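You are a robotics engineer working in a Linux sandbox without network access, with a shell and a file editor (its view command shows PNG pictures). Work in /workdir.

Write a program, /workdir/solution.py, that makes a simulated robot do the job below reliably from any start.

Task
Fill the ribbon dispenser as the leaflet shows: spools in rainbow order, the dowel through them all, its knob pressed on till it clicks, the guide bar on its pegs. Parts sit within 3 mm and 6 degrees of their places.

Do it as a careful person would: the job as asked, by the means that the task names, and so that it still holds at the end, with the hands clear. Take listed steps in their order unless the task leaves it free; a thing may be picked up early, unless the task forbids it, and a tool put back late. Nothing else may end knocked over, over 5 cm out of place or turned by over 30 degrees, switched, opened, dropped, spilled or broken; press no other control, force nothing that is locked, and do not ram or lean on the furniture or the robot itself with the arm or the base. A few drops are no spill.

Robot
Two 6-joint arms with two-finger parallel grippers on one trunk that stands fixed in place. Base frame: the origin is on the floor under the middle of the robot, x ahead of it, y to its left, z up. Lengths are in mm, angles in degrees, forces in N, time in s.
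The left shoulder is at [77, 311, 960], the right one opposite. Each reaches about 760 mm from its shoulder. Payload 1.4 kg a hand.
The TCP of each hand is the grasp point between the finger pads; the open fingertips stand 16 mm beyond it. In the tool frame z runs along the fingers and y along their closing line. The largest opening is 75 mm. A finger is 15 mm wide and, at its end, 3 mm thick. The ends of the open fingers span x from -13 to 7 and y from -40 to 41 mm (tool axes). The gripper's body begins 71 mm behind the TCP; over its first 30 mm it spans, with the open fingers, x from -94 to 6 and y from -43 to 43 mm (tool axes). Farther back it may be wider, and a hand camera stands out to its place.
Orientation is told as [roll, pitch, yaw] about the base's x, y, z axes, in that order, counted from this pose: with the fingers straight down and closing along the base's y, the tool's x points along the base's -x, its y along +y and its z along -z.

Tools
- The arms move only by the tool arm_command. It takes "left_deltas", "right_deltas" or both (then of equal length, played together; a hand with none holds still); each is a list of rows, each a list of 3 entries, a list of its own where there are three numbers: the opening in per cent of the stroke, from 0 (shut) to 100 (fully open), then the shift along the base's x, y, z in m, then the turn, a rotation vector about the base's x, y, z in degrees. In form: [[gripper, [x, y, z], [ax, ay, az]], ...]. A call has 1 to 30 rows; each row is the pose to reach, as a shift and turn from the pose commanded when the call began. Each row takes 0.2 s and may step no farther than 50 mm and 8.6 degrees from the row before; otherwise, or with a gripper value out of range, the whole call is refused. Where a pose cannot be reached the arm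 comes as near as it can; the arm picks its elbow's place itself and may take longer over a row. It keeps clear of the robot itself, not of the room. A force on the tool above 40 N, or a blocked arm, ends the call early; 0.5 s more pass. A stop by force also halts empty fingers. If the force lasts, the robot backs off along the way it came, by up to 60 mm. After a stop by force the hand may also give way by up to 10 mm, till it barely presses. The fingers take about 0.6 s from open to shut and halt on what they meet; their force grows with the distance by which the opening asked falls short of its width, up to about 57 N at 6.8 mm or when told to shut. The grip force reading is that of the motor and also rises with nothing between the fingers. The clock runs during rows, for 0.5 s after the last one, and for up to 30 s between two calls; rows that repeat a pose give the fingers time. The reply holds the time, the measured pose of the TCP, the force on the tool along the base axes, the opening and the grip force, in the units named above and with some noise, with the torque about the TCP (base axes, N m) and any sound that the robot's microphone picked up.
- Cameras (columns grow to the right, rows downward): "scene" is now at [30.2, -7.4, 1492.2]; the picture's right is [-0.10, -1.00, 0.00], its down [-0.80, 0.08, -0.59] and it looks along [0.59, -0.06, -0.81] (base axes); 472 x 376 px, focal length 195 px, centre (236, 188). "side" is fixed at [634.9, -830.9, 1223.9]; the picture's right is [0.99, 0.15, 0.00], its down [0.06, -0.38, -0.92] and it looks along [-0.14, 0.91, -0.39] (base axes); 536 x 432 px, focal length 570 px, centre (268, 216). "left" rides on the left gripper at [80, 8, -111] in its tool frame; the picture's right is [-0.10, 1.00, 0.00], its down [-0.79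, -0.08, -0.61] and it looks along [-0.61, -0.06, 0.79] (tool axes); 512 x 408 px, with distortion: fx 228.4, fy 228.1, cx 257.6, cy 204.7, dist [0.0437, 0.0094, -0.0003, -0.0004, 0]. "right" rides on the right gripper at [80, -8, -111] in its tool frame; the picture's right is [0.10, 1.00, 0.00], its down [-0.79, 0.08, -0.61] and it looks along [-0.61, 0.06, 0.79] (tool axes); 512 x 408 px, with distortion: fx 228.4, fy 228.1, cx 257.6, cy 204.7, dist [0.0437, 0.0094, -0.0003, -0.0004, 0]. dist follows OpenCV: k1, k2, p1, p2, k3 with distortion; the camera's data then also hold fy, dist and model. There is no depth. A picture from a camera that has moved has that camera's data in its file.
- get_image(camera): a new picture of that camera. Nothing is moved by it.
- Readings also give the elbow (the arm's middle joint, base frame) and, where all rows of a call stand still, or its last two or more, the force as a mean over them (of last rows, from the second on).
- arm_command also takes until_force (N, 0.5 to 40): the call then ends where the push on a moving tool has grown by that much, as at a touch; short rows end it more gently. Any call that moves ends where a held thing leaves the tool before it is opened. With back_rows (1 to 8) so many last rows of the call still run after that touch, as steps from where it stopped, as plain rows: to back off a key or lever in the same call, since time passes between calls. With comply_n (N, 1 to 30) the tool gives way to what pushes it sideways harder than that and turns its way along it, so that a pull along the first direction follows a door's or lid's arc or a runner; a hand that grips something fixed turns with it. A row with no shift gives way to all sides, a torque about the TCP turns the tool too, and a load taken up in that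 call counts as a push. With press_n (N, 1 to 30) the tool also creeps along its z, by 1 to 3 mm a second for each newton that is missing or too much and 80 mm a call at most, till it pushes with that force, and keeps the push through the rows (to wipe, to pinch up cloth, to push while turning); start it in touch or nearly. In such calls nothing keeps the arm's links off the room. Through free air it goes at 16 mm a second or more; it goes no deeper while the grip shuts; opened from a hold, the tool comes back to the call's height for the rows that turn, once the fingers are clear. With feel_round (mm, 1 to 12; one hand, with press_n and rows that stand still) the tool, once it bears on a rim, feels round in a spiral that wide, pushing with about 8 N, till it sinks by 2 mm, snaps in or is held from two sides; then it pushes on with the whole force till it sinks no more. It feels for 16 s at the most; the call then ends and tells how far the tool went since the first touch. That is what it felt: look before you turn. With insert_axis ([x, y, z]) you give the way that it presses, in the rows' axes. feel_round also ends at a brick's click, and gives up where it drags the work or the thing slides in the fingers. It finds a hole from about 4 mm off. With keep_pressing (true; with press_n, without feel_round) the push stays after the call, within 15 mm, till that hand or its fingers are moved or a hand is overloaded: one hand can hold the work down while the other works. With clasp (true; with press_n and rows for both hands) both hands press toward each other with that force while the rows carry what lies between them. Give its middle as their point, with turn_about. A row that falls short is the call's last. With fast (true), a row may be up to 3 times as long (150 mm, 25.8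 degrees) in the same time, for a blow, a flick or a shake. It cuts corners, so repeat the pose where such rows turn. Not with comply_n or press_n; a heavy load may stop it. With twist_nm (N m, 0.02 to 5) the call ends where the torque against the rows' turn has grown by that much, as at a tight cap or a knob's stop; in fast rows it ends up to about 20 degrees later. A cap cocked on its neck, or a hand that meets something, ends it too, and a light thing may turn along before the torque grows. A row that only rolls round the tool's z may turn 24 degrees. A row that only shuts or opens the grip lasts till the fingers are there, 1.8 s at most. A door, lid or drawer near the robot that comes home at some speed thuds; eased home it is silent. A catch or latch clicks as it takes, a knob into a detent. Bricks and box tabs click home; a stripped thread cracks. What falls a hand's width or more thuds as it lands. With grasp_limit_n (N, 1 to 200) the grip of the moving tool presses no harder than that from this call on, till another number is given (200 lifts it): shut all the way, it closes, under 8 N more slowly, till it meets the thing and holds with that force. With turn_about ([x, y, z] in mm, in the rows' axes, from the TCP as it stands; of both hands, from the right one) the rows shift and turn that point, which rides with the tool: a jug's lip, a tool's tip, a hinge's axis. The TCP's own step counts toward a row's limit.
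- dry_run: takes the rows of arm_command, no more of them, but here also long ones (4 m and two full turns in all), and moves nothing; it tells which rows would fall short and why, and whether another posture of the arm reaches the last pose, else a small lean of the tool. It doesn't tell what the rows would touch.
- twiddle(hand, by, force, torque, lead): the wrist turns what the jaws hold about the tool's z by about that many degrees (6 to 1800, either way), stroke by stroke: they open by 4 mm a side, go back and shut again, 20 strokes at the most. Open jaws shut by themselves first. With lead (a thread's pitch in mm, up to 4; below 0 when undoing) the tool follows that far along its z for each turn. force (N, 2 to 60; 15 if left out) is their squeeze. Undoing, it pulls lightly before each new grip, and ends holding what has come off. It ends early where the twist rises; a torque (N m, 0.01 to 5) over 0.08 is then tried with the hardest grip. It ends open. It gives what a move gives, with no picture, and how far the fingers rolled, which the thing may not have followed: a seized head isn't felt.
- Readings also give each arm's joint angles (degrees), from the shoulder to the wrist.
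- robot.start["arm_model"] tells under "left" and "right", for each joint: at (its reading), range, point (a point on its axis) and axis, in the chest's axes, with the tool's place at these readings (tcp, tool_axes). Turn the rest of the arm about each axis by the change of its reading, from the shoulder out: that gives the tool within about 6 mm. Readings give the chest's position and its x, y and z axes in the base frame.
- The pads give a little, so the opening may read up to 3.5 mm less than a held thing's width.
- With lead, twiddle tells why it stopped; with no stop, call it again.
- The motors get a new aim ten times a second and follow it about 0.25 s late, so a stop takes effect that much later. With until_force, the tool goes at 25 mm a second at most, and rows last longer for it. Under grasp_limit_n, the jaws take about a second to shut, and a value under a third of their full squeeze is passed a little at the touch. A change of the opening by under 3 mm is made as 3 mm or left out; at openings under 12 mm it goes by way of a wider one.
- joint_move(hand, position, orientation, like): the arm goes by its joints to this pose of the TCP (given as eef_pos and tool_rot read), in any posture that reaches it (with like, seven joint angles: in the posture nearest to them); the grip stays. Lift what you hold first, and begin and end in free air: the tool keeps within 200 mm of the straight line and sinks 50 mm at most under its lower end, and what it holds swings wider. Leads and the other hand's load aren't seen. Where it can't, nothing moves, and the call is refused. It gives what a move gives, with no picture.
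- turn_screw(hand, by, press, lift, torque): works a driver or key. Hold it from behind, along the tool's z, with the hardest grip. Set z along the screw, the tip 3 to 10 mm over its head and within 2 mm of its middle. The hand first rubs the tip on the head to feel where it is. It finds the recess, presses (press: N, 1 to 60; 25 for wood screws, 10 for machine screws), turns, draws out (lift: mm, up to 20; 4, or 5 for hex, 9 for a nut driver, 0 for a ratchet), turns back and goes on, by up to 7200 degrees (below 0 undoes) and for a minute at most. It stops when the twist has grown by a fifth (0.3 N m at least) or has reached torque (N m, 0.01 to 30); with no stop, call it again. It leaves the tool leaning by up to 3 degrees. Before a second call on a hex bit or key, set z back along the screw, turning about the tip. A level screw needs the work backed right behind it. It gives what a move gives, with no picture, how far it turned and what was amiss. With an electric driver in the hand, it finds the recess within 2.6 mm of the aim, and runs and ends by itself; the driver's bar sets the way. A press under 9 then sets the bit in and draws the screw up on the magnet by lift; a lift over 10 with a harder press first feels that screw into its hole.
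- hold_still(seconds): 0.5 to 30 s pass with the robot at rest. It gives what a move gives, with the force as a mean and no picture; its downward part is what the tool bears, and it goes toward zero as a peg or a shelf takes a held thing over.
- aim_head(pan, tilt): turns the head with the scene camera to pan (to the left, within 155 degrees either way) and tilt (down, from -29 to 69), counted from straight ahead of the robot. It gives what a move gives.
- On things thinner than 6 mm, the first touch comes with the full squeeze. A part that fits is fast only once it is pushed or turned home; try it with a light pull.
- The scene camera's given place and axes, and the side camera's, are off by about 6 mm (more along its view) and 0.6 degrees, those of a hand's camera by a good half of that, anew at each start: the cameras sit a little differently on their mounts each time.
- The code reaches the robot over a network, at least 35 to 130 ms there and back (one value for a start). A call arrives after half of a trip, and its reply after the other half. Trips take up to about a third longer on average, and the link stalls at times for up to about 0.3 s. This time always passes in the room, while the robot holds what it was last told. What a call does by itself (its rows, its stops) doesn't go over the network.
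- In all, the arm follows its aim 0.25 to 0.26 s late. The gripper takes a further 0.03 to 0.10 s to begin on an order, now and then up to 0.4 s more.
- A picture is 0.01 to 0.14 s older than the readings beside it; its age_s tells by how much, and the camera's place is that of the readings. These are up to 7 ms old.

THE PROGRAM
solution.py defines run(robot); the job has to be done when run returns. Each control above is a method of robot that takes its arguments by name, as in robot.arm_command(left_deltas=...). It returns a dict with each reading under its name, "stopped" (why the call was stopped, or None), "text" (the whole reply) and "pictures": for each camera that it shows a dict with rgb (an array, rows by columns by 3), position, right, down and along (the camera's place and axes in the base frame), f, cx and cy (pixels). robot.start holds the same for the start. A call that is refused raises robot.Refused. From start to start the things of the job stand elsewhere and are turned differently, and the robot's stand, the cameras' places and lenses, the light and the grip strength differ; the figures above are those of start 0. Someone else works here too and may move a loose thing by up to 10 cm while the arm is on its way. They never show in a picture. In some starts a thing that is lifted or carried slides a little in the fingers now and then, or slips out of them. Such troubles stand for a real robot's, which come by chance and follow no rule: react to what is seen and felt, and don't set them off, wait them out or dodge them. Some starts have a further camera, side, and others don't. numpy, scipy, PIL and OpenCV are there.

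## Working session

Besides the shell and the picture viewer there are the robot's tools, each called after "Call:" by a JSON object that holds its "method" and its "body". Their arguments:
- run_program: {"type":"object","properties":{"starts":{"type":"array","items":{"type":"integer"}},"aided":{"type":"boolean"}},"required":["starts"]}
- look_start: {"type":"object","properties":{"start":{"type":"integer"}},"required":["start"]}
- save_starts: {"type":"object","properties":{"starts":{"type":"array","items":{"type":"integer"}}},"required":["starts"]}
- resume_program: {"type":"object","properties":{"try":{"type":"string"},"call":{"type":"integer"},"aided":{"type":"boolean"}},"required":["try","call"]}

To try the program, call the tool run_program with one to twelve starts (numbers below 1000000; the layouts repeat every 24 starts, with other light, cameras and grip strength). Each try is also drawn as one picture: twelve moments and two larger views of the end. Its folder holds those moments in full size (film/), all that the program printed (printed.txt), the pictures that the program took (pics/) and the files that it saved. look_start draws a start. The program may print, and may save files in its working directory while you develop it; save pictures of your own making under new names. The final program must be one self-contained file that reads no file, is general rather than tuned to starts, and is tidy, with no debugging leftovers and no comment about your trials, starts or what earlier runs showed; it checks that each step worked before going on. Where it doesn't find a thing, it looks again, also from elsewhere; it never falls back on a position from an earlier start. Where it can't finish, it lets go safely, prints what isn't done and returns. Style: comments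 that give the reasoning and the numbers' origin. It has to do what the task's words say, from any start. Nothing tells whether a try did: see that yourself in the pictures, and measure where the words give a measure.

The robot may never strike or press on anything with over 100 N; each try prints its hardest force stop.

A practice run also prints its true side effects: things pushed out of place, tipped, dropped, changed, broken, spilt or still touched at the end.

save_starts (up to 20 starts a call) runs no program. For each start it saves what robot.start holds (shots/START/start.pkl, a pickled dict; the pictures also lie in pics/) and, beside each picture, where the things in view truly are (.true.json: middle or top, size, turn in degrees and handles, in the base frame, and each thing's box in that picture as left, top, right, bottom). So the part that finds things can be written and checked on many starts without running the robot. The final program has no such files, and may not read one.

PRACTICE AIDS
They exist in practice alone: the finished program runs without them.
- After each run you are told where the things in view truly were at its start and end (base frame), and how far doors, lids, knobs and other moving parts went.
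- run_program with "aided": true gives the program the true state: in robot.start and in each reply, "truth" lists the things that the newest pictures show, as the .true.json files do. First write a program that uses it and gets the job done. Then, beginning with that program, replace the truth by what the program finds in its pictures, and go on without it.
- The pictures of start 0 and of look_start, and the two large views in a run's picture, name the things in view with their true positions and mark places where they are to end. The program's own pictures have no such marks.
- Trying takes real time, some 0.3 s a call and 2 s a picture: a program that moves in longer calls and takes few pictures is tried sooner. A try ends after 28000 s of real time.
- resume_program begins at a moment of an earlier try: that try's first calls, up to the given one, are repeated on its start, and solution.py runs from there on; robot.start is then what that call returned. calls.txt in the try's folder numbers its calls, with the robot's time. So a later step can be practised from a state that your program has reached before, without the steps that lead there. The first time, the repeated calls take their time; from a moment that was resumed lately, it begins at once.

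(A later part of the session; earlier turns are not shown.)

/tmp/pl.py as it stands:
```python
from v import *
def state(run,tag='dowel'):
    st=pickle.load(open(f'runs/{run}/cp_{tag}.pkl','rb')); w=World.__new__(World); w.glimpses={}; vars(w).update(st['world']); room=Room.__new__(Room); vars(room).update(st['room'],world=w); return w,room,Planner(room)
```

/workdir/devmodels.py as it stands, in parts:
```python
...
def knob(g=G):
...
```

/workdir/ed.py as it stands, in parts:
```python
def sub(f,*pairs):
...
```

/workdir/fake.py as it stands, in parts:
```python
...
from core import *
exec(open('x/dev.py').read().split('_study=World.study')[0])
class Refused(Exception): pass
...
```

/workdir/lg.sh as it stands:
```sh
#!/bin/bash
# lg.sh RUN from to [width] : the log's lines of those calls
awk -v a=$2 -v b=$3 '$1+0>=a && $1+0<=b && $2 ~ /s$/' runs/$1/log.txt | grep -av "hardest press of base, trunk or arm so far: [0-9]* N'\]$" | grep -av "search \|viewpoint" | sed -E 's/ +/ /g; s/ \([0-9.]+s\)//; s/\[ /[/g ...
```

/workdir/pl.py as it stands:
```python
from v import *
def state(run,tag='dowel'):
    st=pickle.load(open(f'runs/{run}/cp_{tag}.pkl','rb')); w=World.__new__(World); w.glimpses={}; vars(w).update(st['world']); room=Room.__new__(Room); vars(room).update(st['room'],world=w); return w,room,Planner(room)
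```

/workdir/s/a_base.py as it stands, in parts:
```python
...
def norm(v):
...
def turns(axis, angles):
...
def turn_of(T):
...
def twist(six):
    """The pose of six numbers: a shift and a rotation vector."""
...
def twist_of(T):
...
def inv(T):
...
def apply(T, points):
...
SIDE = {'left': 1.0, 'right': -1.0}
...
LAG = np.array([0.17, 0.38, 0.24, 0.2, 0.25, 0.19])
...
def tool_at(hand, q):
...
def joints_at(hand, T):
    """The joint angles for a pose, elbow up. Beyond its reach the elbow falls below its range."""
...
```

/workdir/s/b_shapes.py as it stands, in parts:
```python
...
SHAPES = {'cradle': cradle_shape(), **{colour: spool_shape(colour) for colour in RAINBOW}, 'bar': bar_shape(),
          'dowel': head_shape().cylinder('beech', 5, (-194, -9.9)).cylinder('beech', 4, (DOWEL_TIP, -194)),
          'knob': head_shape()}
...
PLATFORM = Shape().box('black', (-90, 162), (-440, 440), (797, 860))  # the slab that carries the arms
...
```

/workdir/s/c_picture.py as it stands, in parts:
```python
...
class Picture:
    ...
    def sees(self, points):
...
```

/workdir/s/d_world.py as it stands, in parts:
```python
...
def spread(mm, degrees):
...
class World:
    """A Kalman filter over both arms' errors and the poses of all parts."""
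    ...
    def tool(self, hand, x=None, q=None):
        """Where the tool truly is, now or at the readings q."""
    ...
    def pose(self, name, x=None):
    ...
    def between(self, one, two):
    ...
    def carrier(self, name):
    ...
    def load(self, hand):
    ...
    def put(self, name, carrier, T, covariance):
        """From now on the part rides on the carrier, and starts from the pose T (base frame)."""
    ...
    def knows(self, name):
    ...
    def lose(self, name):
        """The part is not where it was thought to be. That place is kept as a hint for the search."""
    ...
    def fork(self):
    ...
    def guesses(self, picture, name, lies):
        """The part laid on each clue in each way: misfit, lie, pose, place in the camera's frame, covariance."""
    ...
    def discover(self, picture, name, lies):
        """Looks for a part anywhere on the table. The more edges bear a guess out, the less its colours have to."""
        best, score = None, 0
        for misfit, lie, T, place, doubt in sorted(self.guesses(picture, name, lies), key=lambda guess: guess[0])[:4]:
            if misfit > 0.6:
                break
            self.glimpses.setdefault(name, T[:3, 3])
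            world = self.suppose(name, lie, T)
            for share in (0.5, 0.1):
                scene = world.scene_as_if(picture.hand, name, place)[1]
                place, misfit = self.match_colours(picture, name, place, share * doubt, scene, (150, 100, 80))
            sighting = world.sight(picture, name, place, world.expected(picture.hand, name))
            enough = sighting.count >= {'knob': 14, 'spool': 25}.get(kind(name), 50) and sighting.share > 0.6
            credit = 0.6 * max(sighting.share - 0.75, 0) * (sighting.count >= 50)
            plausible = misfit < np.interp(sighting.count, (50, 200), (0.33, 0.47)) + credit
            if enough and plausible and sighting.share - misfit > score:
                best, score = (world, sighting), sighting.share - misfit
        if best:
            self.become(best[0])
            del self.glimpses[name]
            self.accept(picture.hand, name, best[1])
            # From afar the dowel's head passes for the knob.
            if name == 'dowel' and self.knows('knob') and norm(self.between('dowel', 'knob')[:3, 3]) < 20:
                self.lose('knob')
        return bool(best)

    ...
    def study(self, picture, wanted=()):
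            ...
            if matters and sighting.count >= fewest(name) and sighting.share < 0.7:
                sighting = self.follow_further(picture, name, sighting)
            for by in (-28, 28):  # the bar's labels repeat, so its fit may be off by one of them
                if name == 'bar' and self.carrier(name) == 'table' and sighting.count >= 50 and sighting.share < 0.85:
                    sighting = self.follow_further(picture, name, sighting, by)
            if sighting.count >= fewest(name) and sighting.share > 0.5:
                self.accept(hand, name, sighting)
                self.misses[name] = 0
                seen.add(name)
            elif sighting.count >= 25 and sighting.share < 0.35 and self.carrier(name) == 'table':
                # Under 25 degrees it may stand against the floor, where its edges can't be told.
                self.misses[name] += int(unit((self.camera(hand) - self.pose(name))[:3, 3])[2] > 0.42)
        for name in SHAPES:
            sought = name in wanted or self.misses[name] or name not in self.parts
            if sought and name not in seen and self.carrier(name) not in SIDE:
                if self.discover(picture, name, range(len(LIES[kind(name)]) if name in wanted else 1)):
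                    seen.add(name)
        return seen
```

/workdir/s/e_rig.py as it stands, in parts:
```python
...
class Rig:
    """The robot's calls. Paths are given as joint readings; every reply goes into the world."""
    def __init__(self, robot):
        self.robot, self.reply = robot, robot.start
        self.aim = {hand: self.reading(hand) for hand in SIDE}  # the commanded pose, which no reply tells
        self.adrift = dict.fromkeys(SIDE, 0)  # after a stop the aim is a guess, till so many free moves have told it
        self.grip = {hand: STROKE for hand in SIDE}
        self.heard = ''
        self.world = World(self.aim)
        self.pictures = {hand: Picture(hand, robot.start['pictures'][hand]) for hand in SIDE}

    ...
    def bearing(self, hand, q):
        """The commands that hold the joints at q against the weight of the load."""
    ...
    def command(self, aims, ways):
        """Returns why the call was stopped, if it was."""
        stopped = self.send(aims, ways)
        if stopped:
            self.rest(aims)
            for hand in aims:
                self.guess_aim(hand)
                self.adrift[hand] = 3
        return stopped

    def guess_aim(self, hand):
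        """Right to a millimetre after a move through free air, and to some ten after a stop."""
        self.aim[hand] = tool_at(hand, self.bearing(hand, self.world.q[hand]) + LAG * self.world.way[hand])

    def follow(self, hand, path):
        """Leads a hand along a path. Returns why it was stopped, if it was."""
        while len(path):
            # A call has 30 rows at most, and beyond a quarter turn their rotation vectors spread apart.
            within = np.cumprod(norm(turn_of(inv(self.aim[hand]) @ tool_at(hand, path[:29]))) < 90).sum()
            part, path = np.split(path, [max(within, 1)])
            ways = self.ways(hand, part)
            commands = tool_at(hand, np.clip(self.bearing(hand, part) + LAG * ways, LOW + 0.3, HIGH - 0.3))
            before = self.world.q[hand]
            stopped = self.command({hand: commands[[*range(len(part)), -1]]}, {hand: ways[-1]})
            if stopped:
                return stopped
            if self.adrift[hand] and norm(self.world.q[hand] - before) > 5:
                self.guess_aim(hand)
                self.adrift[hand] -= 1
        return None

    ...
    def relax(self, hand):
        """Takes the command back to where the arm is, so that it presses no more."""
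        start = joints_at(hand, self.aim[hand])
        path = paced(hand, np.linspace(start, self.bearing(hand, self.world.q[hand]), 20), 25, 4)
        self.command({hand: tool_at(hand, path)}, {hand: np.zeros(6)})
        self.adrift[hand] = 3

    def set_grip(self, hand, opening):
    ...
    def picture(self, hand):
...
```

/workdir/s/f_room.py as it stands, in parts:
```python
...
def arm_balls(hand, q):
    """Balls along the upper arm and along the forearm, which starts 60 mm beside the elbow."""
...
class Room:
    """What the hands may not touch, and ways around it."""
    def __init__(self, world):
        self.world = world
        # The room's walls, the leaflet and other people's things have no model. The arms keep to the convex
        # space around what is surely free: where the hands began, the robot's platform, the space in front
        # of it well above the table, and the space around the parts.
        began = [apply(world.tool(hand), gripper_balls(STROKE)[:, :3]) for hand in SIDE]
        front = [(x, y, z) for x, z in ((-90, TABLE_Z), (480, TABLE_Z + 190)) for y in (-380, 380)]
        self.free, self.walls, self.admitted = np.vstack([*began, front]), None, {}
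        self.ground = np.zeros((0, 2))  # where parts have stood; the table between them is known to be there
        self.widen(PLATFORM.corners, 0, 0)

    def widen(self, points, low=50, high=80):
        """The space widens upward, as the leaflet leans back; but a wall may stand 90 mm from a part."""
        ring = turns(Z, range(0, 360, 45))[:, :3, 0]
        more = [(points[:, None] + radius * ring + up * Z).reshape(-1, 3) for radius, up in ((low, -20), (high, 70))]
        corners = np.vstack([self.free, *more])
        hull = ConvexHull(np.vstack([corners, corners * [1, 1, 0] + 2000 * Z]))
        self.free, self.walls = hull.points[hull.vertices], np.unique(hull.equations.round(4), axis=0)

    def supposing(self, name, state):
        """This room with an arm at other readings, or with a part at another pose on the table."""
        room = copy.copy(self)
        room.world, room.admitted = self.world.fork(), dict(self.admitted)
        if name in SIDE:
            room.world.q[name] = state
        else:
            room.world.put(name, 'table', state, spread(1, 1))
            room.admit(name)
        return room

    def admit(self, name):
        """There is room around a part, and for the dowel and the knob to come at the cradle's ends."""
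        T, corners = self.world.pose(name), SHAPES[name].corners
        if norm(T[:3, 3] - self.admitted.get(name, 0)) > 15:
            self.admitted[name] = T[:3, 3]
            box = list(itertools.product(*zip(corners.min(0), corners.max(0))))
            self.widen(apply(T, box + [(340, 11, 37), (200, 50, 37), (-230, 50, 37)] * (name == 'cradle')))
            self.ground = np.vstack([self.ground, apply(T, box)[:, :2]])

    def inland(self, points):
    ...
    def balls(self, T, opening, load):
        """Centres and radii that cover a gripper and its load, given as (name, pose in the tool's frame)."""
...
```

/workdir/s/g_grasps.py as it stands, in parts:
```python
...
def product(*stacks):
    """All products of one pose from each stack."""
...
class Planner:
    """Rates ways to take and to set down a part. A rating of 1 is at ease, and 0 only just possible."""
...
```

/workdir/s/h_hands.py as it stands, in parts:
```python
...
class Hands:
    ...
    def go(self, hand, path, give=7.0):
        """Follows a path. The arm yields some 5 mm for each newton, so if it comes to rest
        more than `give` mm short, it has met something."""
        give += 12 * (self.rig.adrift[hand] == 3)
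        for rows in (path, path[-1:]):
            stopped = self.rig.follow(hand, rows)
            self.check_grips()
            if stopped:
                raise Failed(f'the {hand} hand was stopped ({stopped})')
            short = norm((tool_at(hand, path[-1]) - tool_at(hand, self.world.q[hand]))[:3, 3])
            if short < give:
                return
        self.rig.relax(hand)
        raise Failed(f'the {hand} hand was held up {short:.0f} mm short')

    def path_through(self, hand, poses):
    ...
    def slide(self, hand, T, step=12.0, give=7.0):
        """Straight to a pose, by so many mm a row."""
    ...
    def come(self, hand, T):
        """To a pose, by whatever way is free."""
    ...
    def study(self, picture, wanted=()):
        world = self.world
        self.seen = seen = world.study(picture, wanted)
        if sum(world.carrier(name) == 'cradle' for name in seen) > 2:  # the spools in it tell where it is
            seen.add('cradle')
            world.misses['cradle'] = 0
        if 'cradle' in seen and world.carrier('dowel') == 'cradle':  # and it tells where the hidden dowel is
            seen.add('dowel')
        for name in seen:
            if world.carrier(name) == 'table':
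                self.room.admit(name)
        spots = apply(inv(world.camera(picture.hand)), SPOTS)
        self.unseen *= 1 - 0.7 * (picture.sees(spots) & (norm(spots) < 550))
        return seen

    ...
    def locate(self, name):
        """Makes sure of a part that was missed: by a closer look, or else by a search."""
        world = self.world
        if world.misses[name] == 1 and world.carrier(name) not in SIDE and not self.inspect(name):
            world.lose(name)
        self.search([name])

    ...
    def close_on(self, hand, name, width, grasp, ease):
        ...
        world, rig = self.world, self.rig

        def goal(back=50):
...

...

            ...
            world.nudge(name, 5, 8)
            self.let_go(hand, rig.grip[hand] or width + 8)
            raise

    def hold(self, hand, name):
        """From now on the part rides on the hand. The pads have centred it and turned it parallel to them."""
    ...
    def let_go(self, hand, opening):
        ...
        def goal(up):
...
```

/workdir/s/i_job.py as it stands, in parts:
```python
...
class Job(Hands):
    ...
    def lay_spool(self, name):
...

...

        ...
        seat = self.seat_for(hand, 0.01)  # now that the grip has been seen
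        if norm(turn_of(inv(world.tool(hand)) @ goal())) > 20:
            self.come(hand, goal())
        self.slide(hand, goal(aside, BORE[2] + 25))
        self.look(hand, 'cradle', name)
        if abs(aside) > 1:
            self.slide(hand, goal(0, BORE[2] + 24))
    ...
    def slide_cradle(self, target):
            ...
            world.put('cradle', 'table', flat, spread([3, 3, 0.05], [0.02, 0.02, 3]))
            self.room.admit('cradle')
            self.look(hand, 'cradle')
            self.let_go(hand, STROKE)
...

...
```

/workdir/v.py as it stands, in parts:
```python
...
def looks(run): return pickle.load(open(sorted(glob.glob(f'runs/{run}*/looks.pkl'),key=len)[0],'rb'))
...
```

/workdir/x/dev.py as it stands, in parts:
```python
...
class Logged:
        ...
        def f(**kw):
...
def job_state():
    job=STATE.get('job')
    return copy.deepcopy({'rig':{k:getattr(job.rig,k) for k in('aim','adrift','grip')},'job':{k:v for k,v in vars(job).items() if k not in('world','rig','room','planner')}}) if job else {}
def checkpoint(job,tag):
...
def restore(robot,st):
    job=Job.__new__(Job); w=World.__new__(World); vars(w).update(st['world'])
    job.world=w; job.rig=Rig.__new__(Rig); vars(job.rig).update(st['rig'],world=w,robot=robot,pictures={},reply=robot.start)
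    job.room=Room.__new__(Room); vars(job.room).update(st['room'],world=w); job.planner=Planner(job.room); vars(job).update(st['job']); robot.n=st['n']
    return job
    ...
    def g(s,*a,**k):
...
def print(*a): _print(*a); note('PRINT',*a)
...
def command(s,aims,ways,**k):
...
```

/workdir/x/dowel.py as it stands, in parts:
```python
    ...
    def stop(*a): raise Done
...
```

```bash
cd /workdir; export OMP_NUM_THREADS=1; grep -n "SETBACKS =" -B2 -A3 s/a_base.py; sed -n 45,85p core.py; sed -n 55,80p fake.py; cat mkcp.py; grep -n "def sees" -A8 s/c_picture.py
```

```text
27-
28-# What a step may end in. A picture that shows too little of a part can leave its fit without a solution.
29:SETBACKS = (Failed, ValueError, ArithmeticError, LookupError, cv2.error)
30-
31-
32-# ---------------------------------------------------------------------------------------- poses
        w.put(n,'table',T,along(T,spread([0.5,0.5,0.3],[.3,.3,1])))
        if n in RAINBOW: w.bedded.add(n)
    return w
def layout_world(s):
    tr=pickle.load(open('/workdir/layouts.pkl','rb'))[s]; r=pickle.load(open(f'/workdir/shots/{s}/start.pkl','rb'))
    tr={n:t for n,t in tr.items() if n in SHAPES}
    if 'orange' not in tr: tr['orange']={'centre':2*np.array(tr['blue']['centre'])-tr['yellow']['centre'],'yaw':0}
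    w=truth_world([(0,0,r)],tr); T=turn((tr['dowel']['yaw']-27)*Z,tr['dowel']['centre'])@shift(98*X); w.put('dowel','table',T,spread(1,1)); w.bedded.add('dowel')
    room=Room(w)
    for n in w.parts: room.widen(apply(w.pose(n),SHAPES[n].corners))
    room.widen(apply(w.pose('cradle'),[[340,11,37],[-150,11,37]]))
    return w,room
def full(s,done=7):
    w,room=layout_world(s)
    for n in w.parts: room.admit(n)
    for n in STEPS[:done]: w.put(n,'cradle',w.pose('cradle')@HOMES[n],spread(.5,.5))
    return w,room
def culprit(room,hand,T,opening,ignore=()):
    w=room.world; c,r=room.balls(T[None],opening,None); c=c[0]
    g={n:(sh.distance(apply(inv(P),c),80)-r).min() for n,(sh,P) in w.scene().items() if n not in (hand,*ignore)}
    g['table']=(c[:,2]-r-TABLE_Z).min(); g['walls']=(-(c@room.walls[:,:3].T+room.walls[:,3]).max(-1)-r+20).min()
    return ' '.join('%s %.0f'%(n,v) for n,v in sorted(g.items(),key=lambda a:a[1])[:3])
_layout_world=layout_world
def stand(i,j):
    """the rigid motion that lays layout i's things over layout j's"""
    P=[np.array([middle(w,n)[:2] for n in('cradle','red','blue','dowel','bar','knob')]) for w in(_layout_world(i)[0],_layout_world(j)[0])]
    W=np.array([2,2,2,1,1,.3]); m=[W@p/W.sum() for p in P]; a,b=(p-c for p,c in zip(P,m))
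    th=np.degrees(np.arctan2((W*(a[:,0]*b[:,1]-a[:,1]*b[:,0])).sum(),(W*(a*b).sum(1)).sum()))
    return shift([*m[1],0])@turn(th*Z)@shift([*-m[0],0])
def layout_world(s):
    if s<100: return _layout_world(s)
    i,j=s//100%100-1,s%100; w,_=_layout_world(j); v,_=_layout_world(i); M=stand(i,j); bedded=set(w.bedded)
    for n in v.parts: w.put(n,'table',M@v.pose(n),spread(.5,.5))
    w.bedded=bedded; room=Room(w)
    for n in w.parts: room.admit(n)
    return w,room
        if s.robot.n>3: STATE['wall']=min(STATE['wall'],d)
    return _cmd(s,aims,ways)
Rig.command=fcmd
def checkpoint(job,tag): note('CHECKPOINT',tag)
RESUME=None
_co=Job.close_on
def fco(s,hand,name,*a): STATE['closing']=name; return _co(s,hand,name,*a)
Job.close_on=fco
import signal
def alarm(*a): raise TimeoutError()
signal.signal(signal.SIGALRM,alarm)
if len(sys.argv)>2: exec(open(sys.argv[2]).read())
for n in eval(sys.argv[1]+',') if ',' in sys.argv[1] or sys.argv[1].isdigit() else eval(sys.argv[1]):
    robot=Fake(n); STATE.update(n=n,wall=999); STATE['robot']=robot; LOG.clear(); job=Job(robot); robot.job=job; w0,_=layout_world(n); w=job.world; t0=time.time()
    for k in w0.parts: w.put(k,'table',w0.pose(k),spread(0.5,0.5)); job.room.admit(k)
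    w.bedded=set(w0.bedded)
    for k in STEPS[:int(os.environ.get('DONE',0))]: w.put(k,'cradle',w.pose('cradle')@HOMES[k],spread(.5,.5))
    _print('--- layout',n)
    signal.alarm(int(os.environ.get('T',200)))
    try: experiment(job,robot)
    except Exception: print(traceback.format_exc()[-500:])
    signal.alarm(0)
    _print('sim %.0fs real %.0fs calls %d wall %.0f'%(robot.clock,time.time()-t0,robot.n,STATE['wall']),flush=True); open(f'/tmp/fake{n}.txt','w').write('\n'.join(LOG)+'\n')
"""mkcp.py RUN LOOK : a checkpoint at a logged look -> /tmp/cp.pkl"""
from v import *
d=glob.glob(f'runs/{sys.argv[1]}*/')[0]; L=looks(sys.argv[1])[int(sys.argv[2])]; n=L['n']; st=pickle.load(open(d+'cp_end.pkl','rb'))
st['world']=L['after']; st['n']=n
if 'rig' in L: st['rig'].update(L['rig']); st['job'].update(L['job'])
else:
    for m in pickle.load(open(d+'moves.pkl','rb')):
        if m['n']<=n: st['rig']['aim'][m['hand']]=tool_at(m['hand'],m['cmd'])
    for k,f,kw,r in pickle.load(open(d+'log.pkl','rb')):
        for h in SIDE:
            if k<=n and h+'_deltas' in kw: st['rig']['grip'][h]=kw[h+'_deltas'][-1][0]*0.75
    st['rig']['adrift']=dict.fromkeys(SIDE,0)
pickle.dump(st,open('/tmp/cp.pkl','wb')); print(n,st['rig']['grip'])
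75:    def sees(self, points):
76-        return (sample(self.blind, self.project(points)) == 0) & (points[..., 2] > 40)
77-
78-    def across(self, points, directions):
79-        """The pixels of edge points, and the unit vectors across the edges there."""
80-        uv = self.project(points)
81-        along = unit(self.project(points + 0.1 * directions) - uv)
82-        return uv, np.c_[along[:, 1], -along[:, 0]]
83-
```

```bash
cd /workdir; export OMP_NUM_THREADS=1; cp -r s old/s_026b; cat > /tmp/q.py <<'E'
from ed import *
sub('s/f_room.py','''        self.free, self.walls, self.admitted = np.vstack([*began, front]), None, {}
        self.ground = np.zeros((0, 2))  # where parts have stood; the table between them is known to be there
        self.widen(PLATFORM.corners, 0, 0)

    def widen(self, points, low=50, high=80):
        """The space widens upward, as the leaflet leans back; but a wall may stand 90 mm from a part."""
        ring = turns(Z, range(0, 360, 45))[:, :3, 0]
        more = [(points[:, None] + radius * ring + up * Z).reshape(-1, 3) for radius, up in ((low, -20), (high, 70))]
        corners = np.vstack([self.free, *more])
        hull = ConvexHull(np.vstack([corners, corners * [1, 1, 0] + 2000 * Z]))
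        self.free, self.walls = hull.points[hull.vertices], np.unique(hull.equations.round(4), axis=0)

    def supposing(self, name, state):
        """This room with an arm at other readings, or with a part at another pose on the table."""
        room = copy.copy(self)
        room.world, room.admitted = self.world.fork(), dict(self.admitted)
        if name in SIDE:
            room.world.q[name] = state
        else:
            room.world.put(name, 'table', state, spread(1, 1))
            room.admit(name)
        return room

    def admit(self, name):
        """There is room around a part, and for the dowel and the knob to come at the cradle's ends."""
        T, corners = self.world.pose(name), SHAPES[name].corners
        if norm(T[:3, 3] - self.admitted.get(name, 0)) > 15:
            self.admitted[name] = T[:3, 3]
            box = list(itertools.product(*zip(corners.min(0), corners.max(0))))
            self.widen(apply(T, box + [(340, 11, 37), (200, 50, 37), (-230, 50, 37)] * (name == 'cradle')))
            self.ground = np.vstack([self.ground, apply(T, box)[:, :2]])
''','''        self.free = np.vstack([*began, front, PLATFORM.corners - 20 * Z])
        self.stood = []  # the parts' names and poses where a hand has taken them, which proves that they were there
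        self.ground, self.walls = self.bounds()

    def bounds(self):
        """Points between which the table is known to be, and the planes around the free space. There is room
        around each part, and for the dowel and the knob to come at the cradle's ends. It widens upward,
        as the leaflet leans back; but a wall may stand 90 mm from a part."""
        world, ring = self.world, turns(Z, range(0, 360, 45))[:, :3, 0]
        standing = [(name, world.pose(name)) for name in SHAPES if world.knows(name) and world.carrier(name) == 'table']
        ground, free = np.zeros((0, 2)), self.free
        for name, T in self.stood + standing:
            box = list(itertools.product(*zip(SHAPES[name].corners.min(0), SHAPES[name].corners.max(0))))
            points = apply(T, box + [(340, 11, 37), (200, 50, 37), (-230, 50, 37)] * (name == 'cradle'))
            ground = np.vstack([ground, points[:8, :2]])
            free = np.vstack([free, *(points[:, None] + np.vstack([50 * ring - 20 * Z, 80 * ring + 70 * Z]))])
        hull = ConvexHull(np.vstack([free, free * [1, 1, 0] + 2000 * Z]))
        return ground, np.unique(hull.equations.round(4), axis=0)

    def update(self, *taken):
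        self.stood = self.stood + [(name, self.world.pose(name)) for name in taken]
        self.ground, self.walls = self.bounds()

    def supposing(self, name, state):
        """This room with an arm at other readings, or with a part taken to another pose on the table."""
        room = copy.copy(self)
        room.world = self.world.fork()
        if name in SIDE:
            room.world.q[name] = state
        else:
            room.world.put(name, 'table', state, spread(1, 1))
            room.stood = self.stood + [(name, self.world.pose(name))] * (self.world.carrier(name) == 'table')
            room.update()
        return room
''')
sub('s/h_hands.py','''        for name in seen:
            if world.carrier(name) == 'table':
                self.room.admit(name)
''','''        self.room.update()
''')
sub('s/i_job.py','''            self.room.admit('cradle')
''','')
sub('s/h_hands.py','''            self.let_go(hand, rig.grip[hand] or width + 8)
            raise
''','''            self.let_go(hand, rig.grip[hand] or width + 8)
            raise
        self.room.admit(name)
''')
sub('s/f_room.py','''    def update(self, *taken):
        self.stood = self.stood + [(name, self.world.pose(name)) for name in taken]
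        self.ground, self.walls = self.bounds()
''','''    def update(self):
        self.ground, self.walls = self.bounds()

    def admit(self, name):
        """A part is taken from the table; the space that it stood in stays free."""
        if self.world.carrier(name) == 'table':
            self.stood = [*self.stood, (name, self.world.pose(name))]
''')
sub('s/f_room.py','''            room.world.put(name, 'table', state, spread(1, 1))
            room.stood = self.stood + [(name, self.world.pose(name))] * (self.world.carrier(name) == 'table')
            room.update()
''','''            room.admit(name)
            room.world.put(name, 'table', state, spread(1, 1))
            room.update()
''')
sub('s/d_world.py','''            credit = 0.6''','''            # Without its shaft the dowel looks like the knob.
            enough &= name != 'dowel' or bool(picture.sees(apply(sighting.place, [-100 * X, -60 * X])).any())
            credit = 0.6''')
sub('s/d_world.py','''                self.lose('knob')
        return bool(best)''','''                del self.parts['knob']
        return bool(best)''')
sub('s/d_world.py','''                    seen.add(name)
        return seen
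''','''                    seen.add(name)
        return seen & set(self.parts)
''')
sub('s/h_hands.py','''world.misses[name] == 1 and world.carrier(name) not in SIDE and not''','''world.misses[name] == 1 and world.carrier(name) in ('table', 'cradle') and not''')
sub('s/i_job.py','''        if norm(turn_of(inv(world.tool(hand)) @ goal())) > 20:
            self.come(hand, goal())
''','''        if norm(turn_of(inv(world.tool(hand)) @ goal())) > 20:
            self.come(hand, goal())
        if abs(world.between('cradle', name)[0, 3] - slot - aside) > 1.2:  # there may be only 3 mm to spare
            self.slide(hand, goal())
''')
E
python3 - < /tmp/q.py
sed -i "s/    for n in w.parts: room.widen(apply(w.pose(n),SHAPES\[n\].corners))/    pass/; s/    room.widen(apply(w.pose('cradle'),\[\[340,11,37\],\[-150,11,37\]\]))/    pass/" core.py
sed -i "s/job.room.admit(k)/job.room.admit(k); job.room.update()/" fake.py
cat >> pl.py <<'E'
_state=state
def state(run,tag='dowel'):
    w,room,P=_state(run,tag)
    if not hasattr(room,'stood'):
        first=looks(run)[0]['before']; w0=World.__new__(World); vars(w0).update(first); room=Room(w0); room.world=w
        room.stood=list(w.beds.items()); room.update(); P=Planner(room)
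    return w,room,P
E
cat > /tmp/q.py <<'E'
from pl import *
import time
L=looks('026_start132')
w,p=load(L[0],'before'); t=time.time(); print(w.study(p),time.time()-t,w.glimpses)
for n in w.parts: print(n,np.round(w.pose(n)[:3,3]))
w,p=load(L[112]); _,room,P=state('026_start132','knob'); old=_state('026_start132','knob')[1] if 0 else None
room.world=w; t=time.time(); room.update(); print(time.time()-t,len(room.walls))
for m in pickle.load(open('runs/026_start132/moves.pkl','rb')):
    if m['n'] in (258,307,313,319,379):
        h=m['hand']; T=w.tool(h,q=m['path']); c,r=room.balls(T,30,None); arm=arm_balls(h,joints_at(h,T))[:,3::2]
        print(m['n'],h,'hand',(20-r-(c@room.walls[:,:3].T+room.walls[:,3]).max(-1)).min(1).round()[::3],'arm',(20-45-(arm@room.walls[:,:3].T+room.walls[:,3]).max(-1)).min(1).round()[::3])
E
python3 - < /tmp/q.py
```

```text
{'cradle', 'orange', 'blue', 'green'} 9.475618124008179 {'red': array([ 539.01, -250.79,  774.  ]), 'yellow': array([427.07, 265.99, 774.  ]), 'purple': array([772.34, 145.83, 774.  ]), 'bar': array([419.27, -64.66, 750.  ]), 'dowel': array([301.71, 425.21, 759.  ]), 'knob': array([302.6 , 431.72, 750.  ])}
cradle [479. 104. 740.]
orange [371. 360. 774.]
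green [ 496. -179.  774.]
blue [401. 313. 774.]
0.004418611526489258 75
379 right hand [68. 88. 94.] arm [106. 102.  98.]
```

```bash
cd /workdir; ls runs/026_start132 runs/026_start132/film | head -40; export OMP_NUM_THREADS=1; python3 - <<'E'
import cv2,glob,numpy as np
fs=sorted(glob.glob('/workdir/runs/026_start132/film/*'))
print([ (f.split('/')[-1],cv2.imread(f).shape) for f in fs])
E
```

```text
runs/026_start132:
calls.txt
cp_bar.pkl
cp_dowel.pkl
cp_end.pkl
cp_knob.pkl
cp_spools.pkl
film
film.png
log.pkl
log.txt
looks.pkl
moves.pkl
pics
printed.txt
solution.py

runs/026_start132/film:
00_0s.png
01_53s.png
02_97s.png
03_131s.png
04_172s.png
05_224s.png
06_318s.png
07_398s.png
08_497s.png
09_628s.png
10_865s.png
11_1004s.png
[('00_0s.png', (400, 640, 3)), ('01_53s.png', (400, 640, 3)), ('02_97s.png', (400, 640, 3)), ('03_131s.png', (400, 640, 3)), ('04_172s.png', (400, 640, 3)), ('05_224s.png', (400, 640, 3)), ('06_318s.png', (400, 640, 3)), ('07_398s.png', (400, 640, 3)), ('08_497s.png', (400, 640, 3)), ('09_628s.png', (400, 640, 3)), ('10_865s.png', (400, 640, 3)), ('11_1004s.png', (400, 640, 3))]
```

```bash
cd /workdir; python3 - <<'E' && echo drawn
import cv2,numpy as np
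ims=[cv2.resize(cv2.imread('/workdir/runs/026_start132/film/'+f),None,fx=1.3,fy=1.3,interpolation=cv2.INTER_CUBIC) for f in ('10_865s.png','11_1004s.png')]
cv2.imwrite('/workdir/pics/g.png',np.vstack(ims))
E
```

```text
drawn
```

View /workdir/pics/g.png

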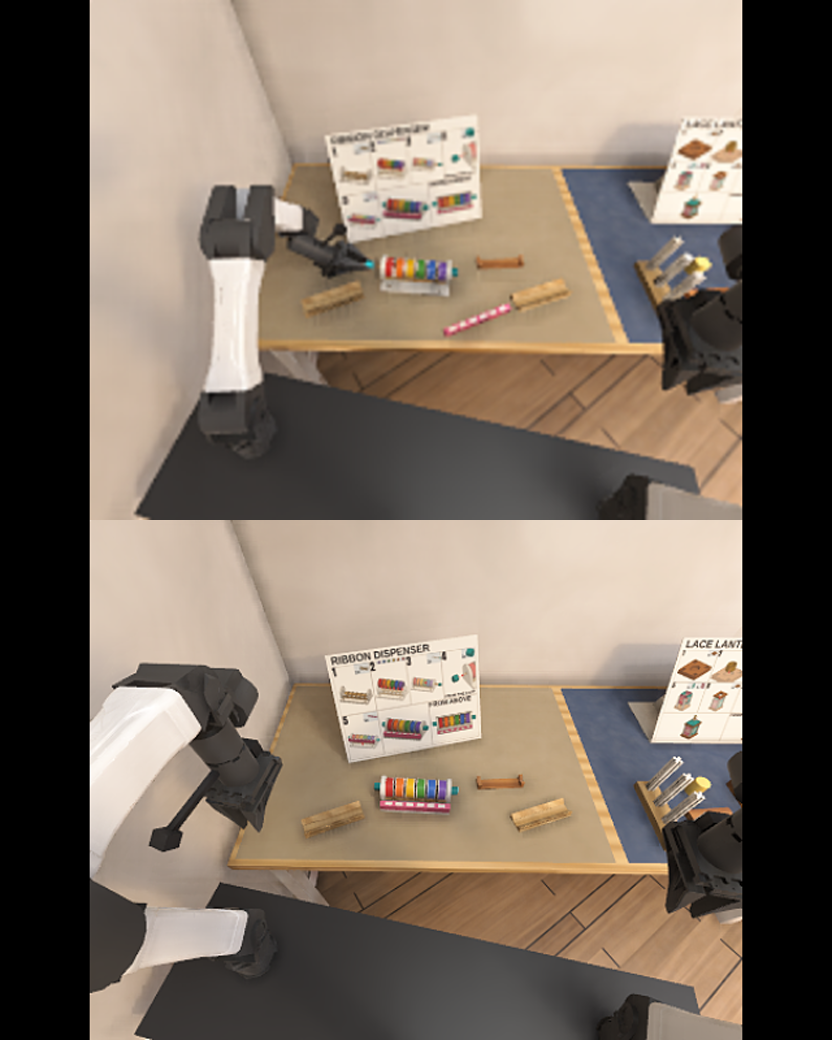

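```bash
cd /workdir; export OMP_NUM_THREADS=1; cat > /tmp/q.py <<'E'
from pl import *
np.set_printoptions(precision=1,suppress=True,linewidth=200)
def show(run,a,b,hand,full=False):
    print('==',run); log={n:r for n,_,_,r in pickle.load(open(f'runs/{run}/log.pkl','rb'))}
    for m in pickle.load(open(f'runs/{run}/moves.pkl','rb')):
        if a<=m['n']<=b and m['hand']==hand:
            print(m['n'],m['rows'],m['load'],'cmd',m['cmd'].round(),'q-cmd',m['q']-m['cmd'],'off',(tool_at(hand,m['q'])-tool_at(hand,m['cmd']))[:3,3],log[m['n']][hand+'_wrist_force'])
show('026_start132',150,300,'right')
E
python3 - < /tmp/q.py | cut -c1-150 | awk 'NR<=60'; grep -an "PRINT dowel" runs/026_start132/log.txt | cut -c1-150
```

```text
== 026_start132
152 2 dowel cmd [ 7. 52. 76. 33. 89. 83.] q-cmd [-0.4  0.1  0.   0.2 -0.4 -0.3] off [-0.8 -2.8 -1. ] [0.4, 0.5, -0.4]
153 12 dowel cmd [ 7. 52. 76. 33. 89. 83.] q-cmd [ 0.   0.1  0.5 -0.3  0.2  0.1] off [-2.3 -0.4 -3.8] [-1.4, 0.0, -0.2]
154 8 dowel cmd [ 9. 51. 77. 32. 89. 84.] q-cmd [-0.5  0.5  0.1  0.2  0.6 -0.3] off [-1.6 -6.8 -5.9] [-0.7, -1.2, 0.6]
158 5 dowel cmd [ 6. 53. 74. 34. 88. 82.] q-cmd [ 0.2 -0.4  0.7 -0.5  0.4  0.5] off [-0.4  0.9  0.3] [-1.1, 0.7, -0.1]
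171 5 dowel cmd [ 7. 53. 74. 34. 88. 82.] q-cmd [-0.3 -0.2  0.3 -0.4  0.1  0.2] off [ 1.  -3.2  0. ] [-0.4, 0.3, 0.5]
172 28 dowel cmd [ 8. 53. 75. 33. 88. 83.] q-cmd [-0.1 -0.4  0.5 -0.1  0.6  0. ] off [-0.7 -2.5  0.7] [-0.7, -0.2, 0.1]
173 6 dowel cmd [ 9. 52. 76. 33. 89. 84.] q-cmd [-0.2  0.3  0.4 -0.4  0.1 -0. ] off [-1.2 -2.  -4.5] [0.5, 0.5, -1.1]
177 23 dowel cmd [ 9. 52. 77. 32. 89. 84.] q-cmd [ 0.   0.1 -0.   0.  -0.1 -0.2] off [-0.5  0.2 -1.1] [0.2, 0.5, 0.4]
178 30 dowel cmd [10. 52. 77. 32. 88. 85.] q-cmd [ 0.  -0.2  0.5 -0.3  0.7 -0.2] off [-0.4 -2.1 -0.6] [-0.5, -0.2, 0.3]
180 11 dowel cmd [17. 50. 80. 30. 91. 92.] q-cmd [-0.2  0.6 -0.3  0.1 -0.1 -0.5] off [-0.3 -1.9 -4.5] [0.5, -0.1, 0.0]
183 10 dowel cmd [23. 51. 79. 31. 93. 98.] q-cmd [-0.1 -0.3  0.4 -0.5  0.  -0.2] off [ 0.7 -1.3  0.9] [-0.1, -1.5, -0.5]
187 10 dowel cmd [ 29.  52.  76.  33.  94. 104.] q-cmd [-5.9 -1.7  3.3 -1.9 -1.3 -5.9] off [ 15.6 -49.6  -0.2] [-0.2, -0.7, 0.6]
193 8 None cmd [23. 45. 77. 38. 93. 98.] q-cmd [-0.1  0.7  0.1 -0.2 -0.2 -0.2] off [-1.6 -0.7 -6.6] [0.8, -0.5, -0.8]
199 20 None cmd [ -9. -12. 106.  86.  90.  -9.] q-cmd [-0.7  0.1 -0.2  0.4 -0.3 -0.2] off [-1.3 -1.4  0.7] [0.8, 0.0, 0.1]
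202 16 None cmd [23. 53. 62. 53. 91. 98.] q-cmd [-0.1  0.4 -1.9  1.  -0.3 -0.6] off [3.7 1.5 5.5] [2.3, 0.9, 0.7]
205 6 None cmd [22. 55. 64. 49. 90. 98.] q-cmd [ 0.1 -0.6  1.  -0.4  0.   0.1] off [-2.  -0.3  0.6] [-0.2, -0.5, 0.7]
207 5 None cmd [22. 58. 64. 46. 89. 97.] q-cmd [ 0.2 -0.9  2.  -0.7  0.3  0.6] off [-5.  -0.8 -1.2] [-0.3, 0.1, 1.0]
208 12 None cmd [22. 58. 64. 46. 89. 98.] q-cmd [ 0.  -0.3  1.  -0.4 -0.   0.2] off [-2.9 -0.9 -2.6] [0.3, 0.4, 0.6]
209 12 None cmd [22. 58. 64. 47. 89. 98.] q-cmd [ 0.1 -0.5  1.9 -0.9 -0.   0.3] off [-5.1 -0.7 -4.2] [-0.1, -0.4, 0.5]
212 10 dowel cmd [ 29.  60.  58.  51.  93. 103.] q-cmd [-0.3 -0.9  1.8 -1.2 -0.2  0.2] off [-0.7 -2.5 -0.3] [0.5, -0.6, -0.6]
216 7 dowel cmd [ 30.  60.  58.  51.  93. 105.] q-cmd [-0.2 -1.   1.9 -1.2  0.1  0.3] off [ 0.1 -3.2  0.3] [-0.9, -0.3, 0.6]
218 23 dowel cmd [ 30.  60.  59.  50.  93. 106.] q-cmd [ 0.1 -0.6  1.6 -1.5 -0.   0.2] off [-0.8  0.3 -1.2] [-0.7, -0.3, 1.0]
219 30 dowel cmd [ 31.  60.  58.  50.  92. 107.] q-cmd [ 0.1 -0.   1.  -0.5  0.6  0.2] off [-1.9 -2.6 -4.8] [-0.9, -0.4, -0.2]
221 6 dowel cmd [ 32.  61.  57.  51.  94. 108.] q-cmd [-0.3 -0.9  1.7 -1.5 -0.2  0.4] off [ 1.5 -1.7  1. ] [1.3, -0.3, 2.1]
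224 8 None cmd [ 33.  55.  57.  57.  94. 109.] q-cmd [-0.   0.3  1.  -0.2 -0.3 -0. ] off [-4.  -1.8 -7.7] [-0.1, -1.1, -0.6]
226 12 None cmd [  7.  13.  85.  51.  88. 105.] q-cmd [-0.2 -0.6  1.1  0.2 -0.  -0.1] off [-4.7 -1.6 -3.1] [0.3, -0.1, 0.6]
229 14 None cmd [14. 10. 91. 46. 92. 38.] q-cmd [-0.1 -0.3  1.1 -0.3  0.   0.5] off [-2.4 -1.3 -4. ] [1.2, -0.8, -0.6]
232 9 None cmd [29. 12. 83. 68. 91. 16.] q-cmd [ 0.2 -1.3  2.3 -1.3  0.5  0.6] off [-3.6 -1.9 -3.2] [0.5, 0.1, -0.2]
235 15 None cmd [ 19.  31.  89.  47. 129. -71.] q-cmd [ 0.1 -1.7  2.2 -1.  -0.4  0. ] off [-5.4 -0.5  1.2] [0.5, 0.1, 0.0]
236 8 None cmd [  15.   40.   91.   39.  146. -110.] q-cmd [ 0.2 -1.3  2.  -1.8 -0.4 -0.2] off [-3.2  0.9  0.3] [0.4, 1.6, 0.3]
243 9 None cmd [  11.    8.  101.   35.  113. -112.] q-cmd [-0.1 -0.8  1.6 -0.9 -0.1 -0.1] off [-3.7 -1.2 -3.2] [1.6, 0.7, 0.9]
246 11 None cmd [ -9. -18. 124.  70. 120. -92.] q-cmd [-0.1 -1.   0.3 -0.1 -0.4 -0.9] off [-0.8  0.6  1.2] [0.7, 0.5, 1.1]
260 12 None cmd [ 15.  16.  75.  67.  97. -88.] q-cmd [ 0.1 -1.5  2.1 -1.4 -0.1 -0.3] off [-2.9  0.1  0. ] [1.1, 0.2, 0.8]
263 15 None cmd [  2.  38.  49.  68.  82. -20.] q-cmd [ 0.4 -1.7  2.5 -1.6  0.7 -0.3] off [-2.   0.9  2.1] [-1.7, 0.0, -0.6]
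266 9 None cmd [-2. 23. 87. 42. 90. -2.] q-cmd [ 0.5 -0.4  0.5  0.1  0.6 -0.2] off [-2.6  2.   0.3] [0.8, 0.9, -1.4]
269 8 None cmd [19.  7. 96. 59. 84. -7.] q-cmd [-0.1 -0.6  0.7 -0.2  0.7 -0.1] off [-1.2 -3.3 -0.1] [1.1, -0.4, 1.4]
272 11 None cmd [ 34.  41.  67.  21. 108.   3.] q-cmd [ 0.1 -0.7  0.8 -0.2  0.5 -0.3] off [-1.5 -1.9  2. ] [-0.5, -0.6, -0.3]
274 15 None cmd [  1.   8.  88.  59. 111.  67.] q-cmd [ 0.3  0.5 -0.5  0.4  0.4 -0.3] off [ 0.6  1.  -0.8] [-0.3, -0.6, 0.0]
275 4 None cmd [ -4.   3.  91.  64. 111.  76.] q-cmd [ 0.5  0.1 -0.2  0.5  0.4  0.1] off [-0.9  2.   0.2] [0.8, -0.3, 0.9]
279 5 None cmd [ -3.  -7. 104.  69. 102.  79.] q-cmd [-0.1  0.3 -0.6  0.8  0.6 -0.2] off [-1.1 -2.2  1. ] [0.0, 0.1, -0.6]
283 12 None cmd [ 36. -19. 111.  78. 101.  57.] q-cmd [ 1.   0.4 -0.2  0.2  0.7  1.5] off [ 0.1  2.4 -0.3] [1.0, 0.4, 0.3]
288 8 None cmd [ -9. -11. 105.  86.  90.  -9.] q-cmd [ 0.9 -0.8  0.5 -0.4  0.8  0.4] off [-0.8  0.8  0.4] [-0.8, 0.9, -0.6]
221:185   455s PRINT dowel: the left hand was stopped (row 4 (row 4: the arm would meet the other arm; short by 35.0 mm and 3.0 degrees))
225:187   458s PRINT dowel: the right hand was stopped (row 2 (row 2: the arm would meet the other arm; short by 5.0 mm and 0.0 degrees))
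245:196   471s PRINT dowel: the left hand was stopped (row 2 (row 2: the arm would meet the other arm; short by 5.0 mm and 0.0 degrees))
292:225   547s PRINT dowel [0.8 0. ] at 547s
```

```bash
cd /workdir; export OMP_NUM_THREADS=1; grep -n "adrift" s/*.py x/dev.py fake.py mkcp.py | cut -c1-140; cat > /tmp/q.py <<'E'
from ed import *
sub('s/e_rig.py','''        self.adrift = dict.fromkeys(SIDE, 0)  # after a stop the aim is a guess, till so many free moves have told it
''','''        self.guesses = dict.fromkeys(SIDE, np.inf)  # after a stop the aim is the mean of what so many moves have told
''')
sub('s/e_rig.py','''                self.guess_aim(hand)
                self.adrift[hand] = 3
        return stopped

    def guess_aim(self, hand):
        """Right to a millimetre after a move through free air, and to some ten after a stop."""
        self.aim[hand] = tool_at(hand, self.bearing(hand, self.world.q[hand]) + LAG * self.world.way[hand])
''','''                self.guess_aim(hand, 1)
                self.guesses[hand] = 0
        return stopped

    def guess_aim(self, hand, weight):
        """Where the arm rests tells its aim to some 3 mm after a move through free air, and to 10 after a stop."""
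        told = tool_at(hand, self.bearing(hand, self.world.q[hand]) + LAG * self.world.way[hand])
        self.aim[hand] = self.aim[hand] @ twist(weight * twist_of(inv(self.aim[hand]) @ told))
''')
sub('s/e_rig.py','''            if self.adrift[hand] and norm(self.world.q[hand] - before) > 5:
                self.guess_aim(hand)
                self.adrift[hand] -= 1
''','''            if norm(self.world.q[hand] - before) > 5:
                self.guesses[hand] += 1
                self.guess_aim(hand, 1 / self.guesses[hand])
''')
sub('s/e_rig.py','''        self.command({hand: tool_at(hand, path)}, {hand: np.zeros(6)})
        self.adrift[hand] = 3
''','''        self.command({hand: tool_at(hand, path)}, {hand: np.zeros(6)})
''')
sub('s/h_hands.py','''(self.rig.adrift[hand] == 3)''','''(self.rig.guesses[hand] == 0)''')
sub('s/h_hands.py','''        self.rig.relax(hand)
        raise Failed''','''        self.rig.relax(hand)
        self.rig.guesses[hand] = 0  # or else its aim is not what it was thought to be
        raise Failed''')
sub('x/dev.py',"('aim','adrift','grip')","('aim','guesses','grip')")
sub('x/dev.py',"job.rig=Rig.__new__(Rig);","job.rig=Rig.__new__(Rig); job.rig.guesses=dict.fromkeys(SIDE,np.inf);")
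sub('x/dev.py',"job.room=Room.__new__(Room);","job.room=Room.__new__(Room); job.room.stood=list(w.beds.items());")
E
python3 - < /tmp/q.py; grep -n "def twist" -A12 s/a_base.py; ./lg.sh 026_start136 186 232 170 | grep -av " set_grip"
```

```text
s/e_rig.py:13:        self.adrift = dict.fromkeys(SIDE, 0)  # after a stop the aim is a guess, till so many free moves have told it
s/e_rig.py:73:                self.adrift[hand] = 3
s/e_rig.py:92:            if self.adrift[hand] and norm(self.world.q[hand] - before) > 5:
s/e_rig.py:94:                self.adrift[hand] -= 1
s/e_rig.py:118:        self.adrift[hand] = 3
s/h_hands.py:42:        give += 12 * (self.rig.adrift[hand] == 3)
x/dev.py:23:    return copy.deepcopy({'rig':{k:getattr(job.rig,k) for k in('aim','adrift','grip')},'job':{k:v for k,v in vars(job).items() i
mkcp.py:12:    st['rig']['adrift']=dict.fromkeys(SIDE,0)
69:def twist(six):
70-    """The pose of six numbers: a shift and a rotation vector."""
71-    return turn(six[..., 3:], six[..., :3])
72-
73-
74:def twist_of(T):
75-    return np.concatenate([T[..., :3, 3], turn_of(T)], -1)
76-
77-
78-def inv(T):
79-    back = np.swapaxes(T[..., :3, :3], -1, -2)
80-    return pose(back, -(back @ T[..., :3, 3:])[..., 0])
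81-
82-
83-def apply(T, points):
84-    points = np.asarray(points, float)
85-    if points.ndim == 1:
86-        return T[..., :3, :3] @ points + T[..., :3, 3]
187 451s look#59 l ('dowel',) cra 0.99/88, dow 0.83/58
188 453s slide l err [-1.1 -0.3 -0.3] 0.2° F [0.2 0. 0.8]
189 453s look#60 l ('dowel',) cra 0.99/99, dow 0.84/61
190 455s slide l err [-0.9 -0.3 -1.3] 0.2° F [-0.8 0.2 0.4]
192 457s look#61 l ('cradle',) cra 0.96/101, dow 0.74/42
193 460s slide l err [2.8 -1.4 0.1] 0.8° F [2.1 -1. -0.7]
196 467s look#62 r ('cradle', 'dowel') cra 0.86/179, bar 0.96/196, dow 0.56/27
196 467s watch dowel out 21.5 org [0.3 0.3] tip [0.3 0.3] sd [0.49 0.61 0.61] cradle [383.4 394. ] TRUE [22.9 -0.1 -1.2]
198 477s work_in l dowel at [12.4 0.6 0.9] TRUE [13.2 -0.1 0.8]
201 480s look#63 r ('cradle', 'dowel') cra 0.88/167 !17, bar 0.96/191 MISS dowel
201 480s watch dowel out -12.5 org [4.4 -1.3] tip [4.4 -1.3] sd [2.26 1.21 0.66] cradle [405.8 383.3] TRUE [12.9 0.8 0.8]
201 480s let_go left 30.7
204 487s look#64 l ('dowel',) cra 0.92/86 MISS dowel
204 487s park left
205 499s park right
206 503s park left
206 503s park right
206 503s grip_dowel [(<<run_path>.Grasps object at 0x7faf54670910>, [(array([[1. , 0. , 0. , 7.52],
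206 503s park right
206 503s close_on left dowel 22 5
206 503s approach left dowel
208 508s look#65 l ('dowel',) cra 0.88/120, bar 0.81/42 MISS dowel
209 515s slide l err [0.7 -0.2 6. ] 0.4° F [1.5 0.2 4.4]
210 515s look#66 l ('dowel',) cra 0.92/115, bar 0.81/43 MISS dowel
213 524s REPLY ['stopped in row 4 (left hand): the held thing left the tool; the commanded pose is now the measured one']
214 525s let_go left 44
216 528s PRINT dowel: the left hand was held up 27 mm short
216 528s park left
217 531s park right
217 531s park left
217 531s park right
217 531s grip_dowel [(<<run_path>.Grasps object at 0x7faf54670910>, [(array([[1. , 0. , 0. , 7.53],
217 531s park right
217 531s close_on left dowel 22 5
217 531s approach left dowel
217 531s inspect dowel left
219 537s look#67 l ('dowel',) cra 0.89/97, bar 0.97/102, dow 0.76/38 !23
222 542s look#68 l ('dowel',) cra 0.88/106, bar 1.00/27, dow 0.74/42
223 545s slide l err [-3.9 0.8 -1.8] 0.9° F [0.2 0. 0.2]
224 545s look#69 l ('dowel',) cra 0.95/112, bar 0.85/27, dow 0.93/30
225 548s slide l err [-4. -0.1 -1.5] 0.6° F [-2.5 -0.8 -0.2]
226 551s shake l dq [-0.16 -0.09 0.41 0.22 -0.33 0.05] [-3. -0.2 -0.6]
227 554s shake l dq [-0.18 -0.21 0.81 -0.11 -0.3 -0.07] [-3.5 0.1 -1.4]
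229 555s look#70 l ('cradle',) cra 0.97/115, bar 0.65/23, dow 1.00/15
231 568s work_in l dowel at [-0.3 -1.4 1.6] TRUE [2.5 0.1 -0.2]
```

```bash
cd /workdir; export OMP_NUM_THREADS=1; cat > /tmp/q.py <<'E'
from pl import *
np.set_printoptions(precision=1,suppress=True,linewidth=200)
L=looks('026_start136')
for k in range(61,68):
    w,p=load(L[k]); t=L[k]['truth']; print(k,p.hand,'cradle',w.pose('cradle')[:2,3],round(float(turn_of(w.pose('cradle'))[2]),1),'true',t['cradle']['centre'][:2],t['cradle']['yaw'],'bar',w.pose('bar')[:2,3],t['bar']['centre'][:2])
E
python3 - < /tmp/q.py; python3 v.py 026_start136 62,63,64,66 2 1.3 && echo drawn
```

```text
61 left cradle [384.1 390.3] -22.8 true [375.0, 406.0] -20.0 bar [305.4 354.1] [297.0, 366.0]
62 right cradle [383.4 394. ] -22.8 true [371.0, 407.0] -20.0 bar [307.8 356.5] [297.0, 366.0]
63 right cradle [405.8 383.3] -24.9 true [371.0, 407.0] -21.0 bar [329.9 348.3] [297.0, 366.0]
64 left cradle [383.7 392.9] -23.3 true [371.0, 407.0] -21.0 bar [327.4 350.1] [297.0, 366.0]
65 left cradle [383.5 392.9] -23.3 true [371.0, 407.0] -21.0 bar [308.5 356.2] [297.0, 366.0]
66 left cradle [383.4 392.8] -23.3 true [371.0, 407.0] -21.0 bar [308.4 355.8] [297.0, 366.0]
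67 left cradle [383.3 392.7] -23.3 true [371.0, 407.0] -21.0 bar [308.1 355.6] [297.0, 366.0]
drawn
```

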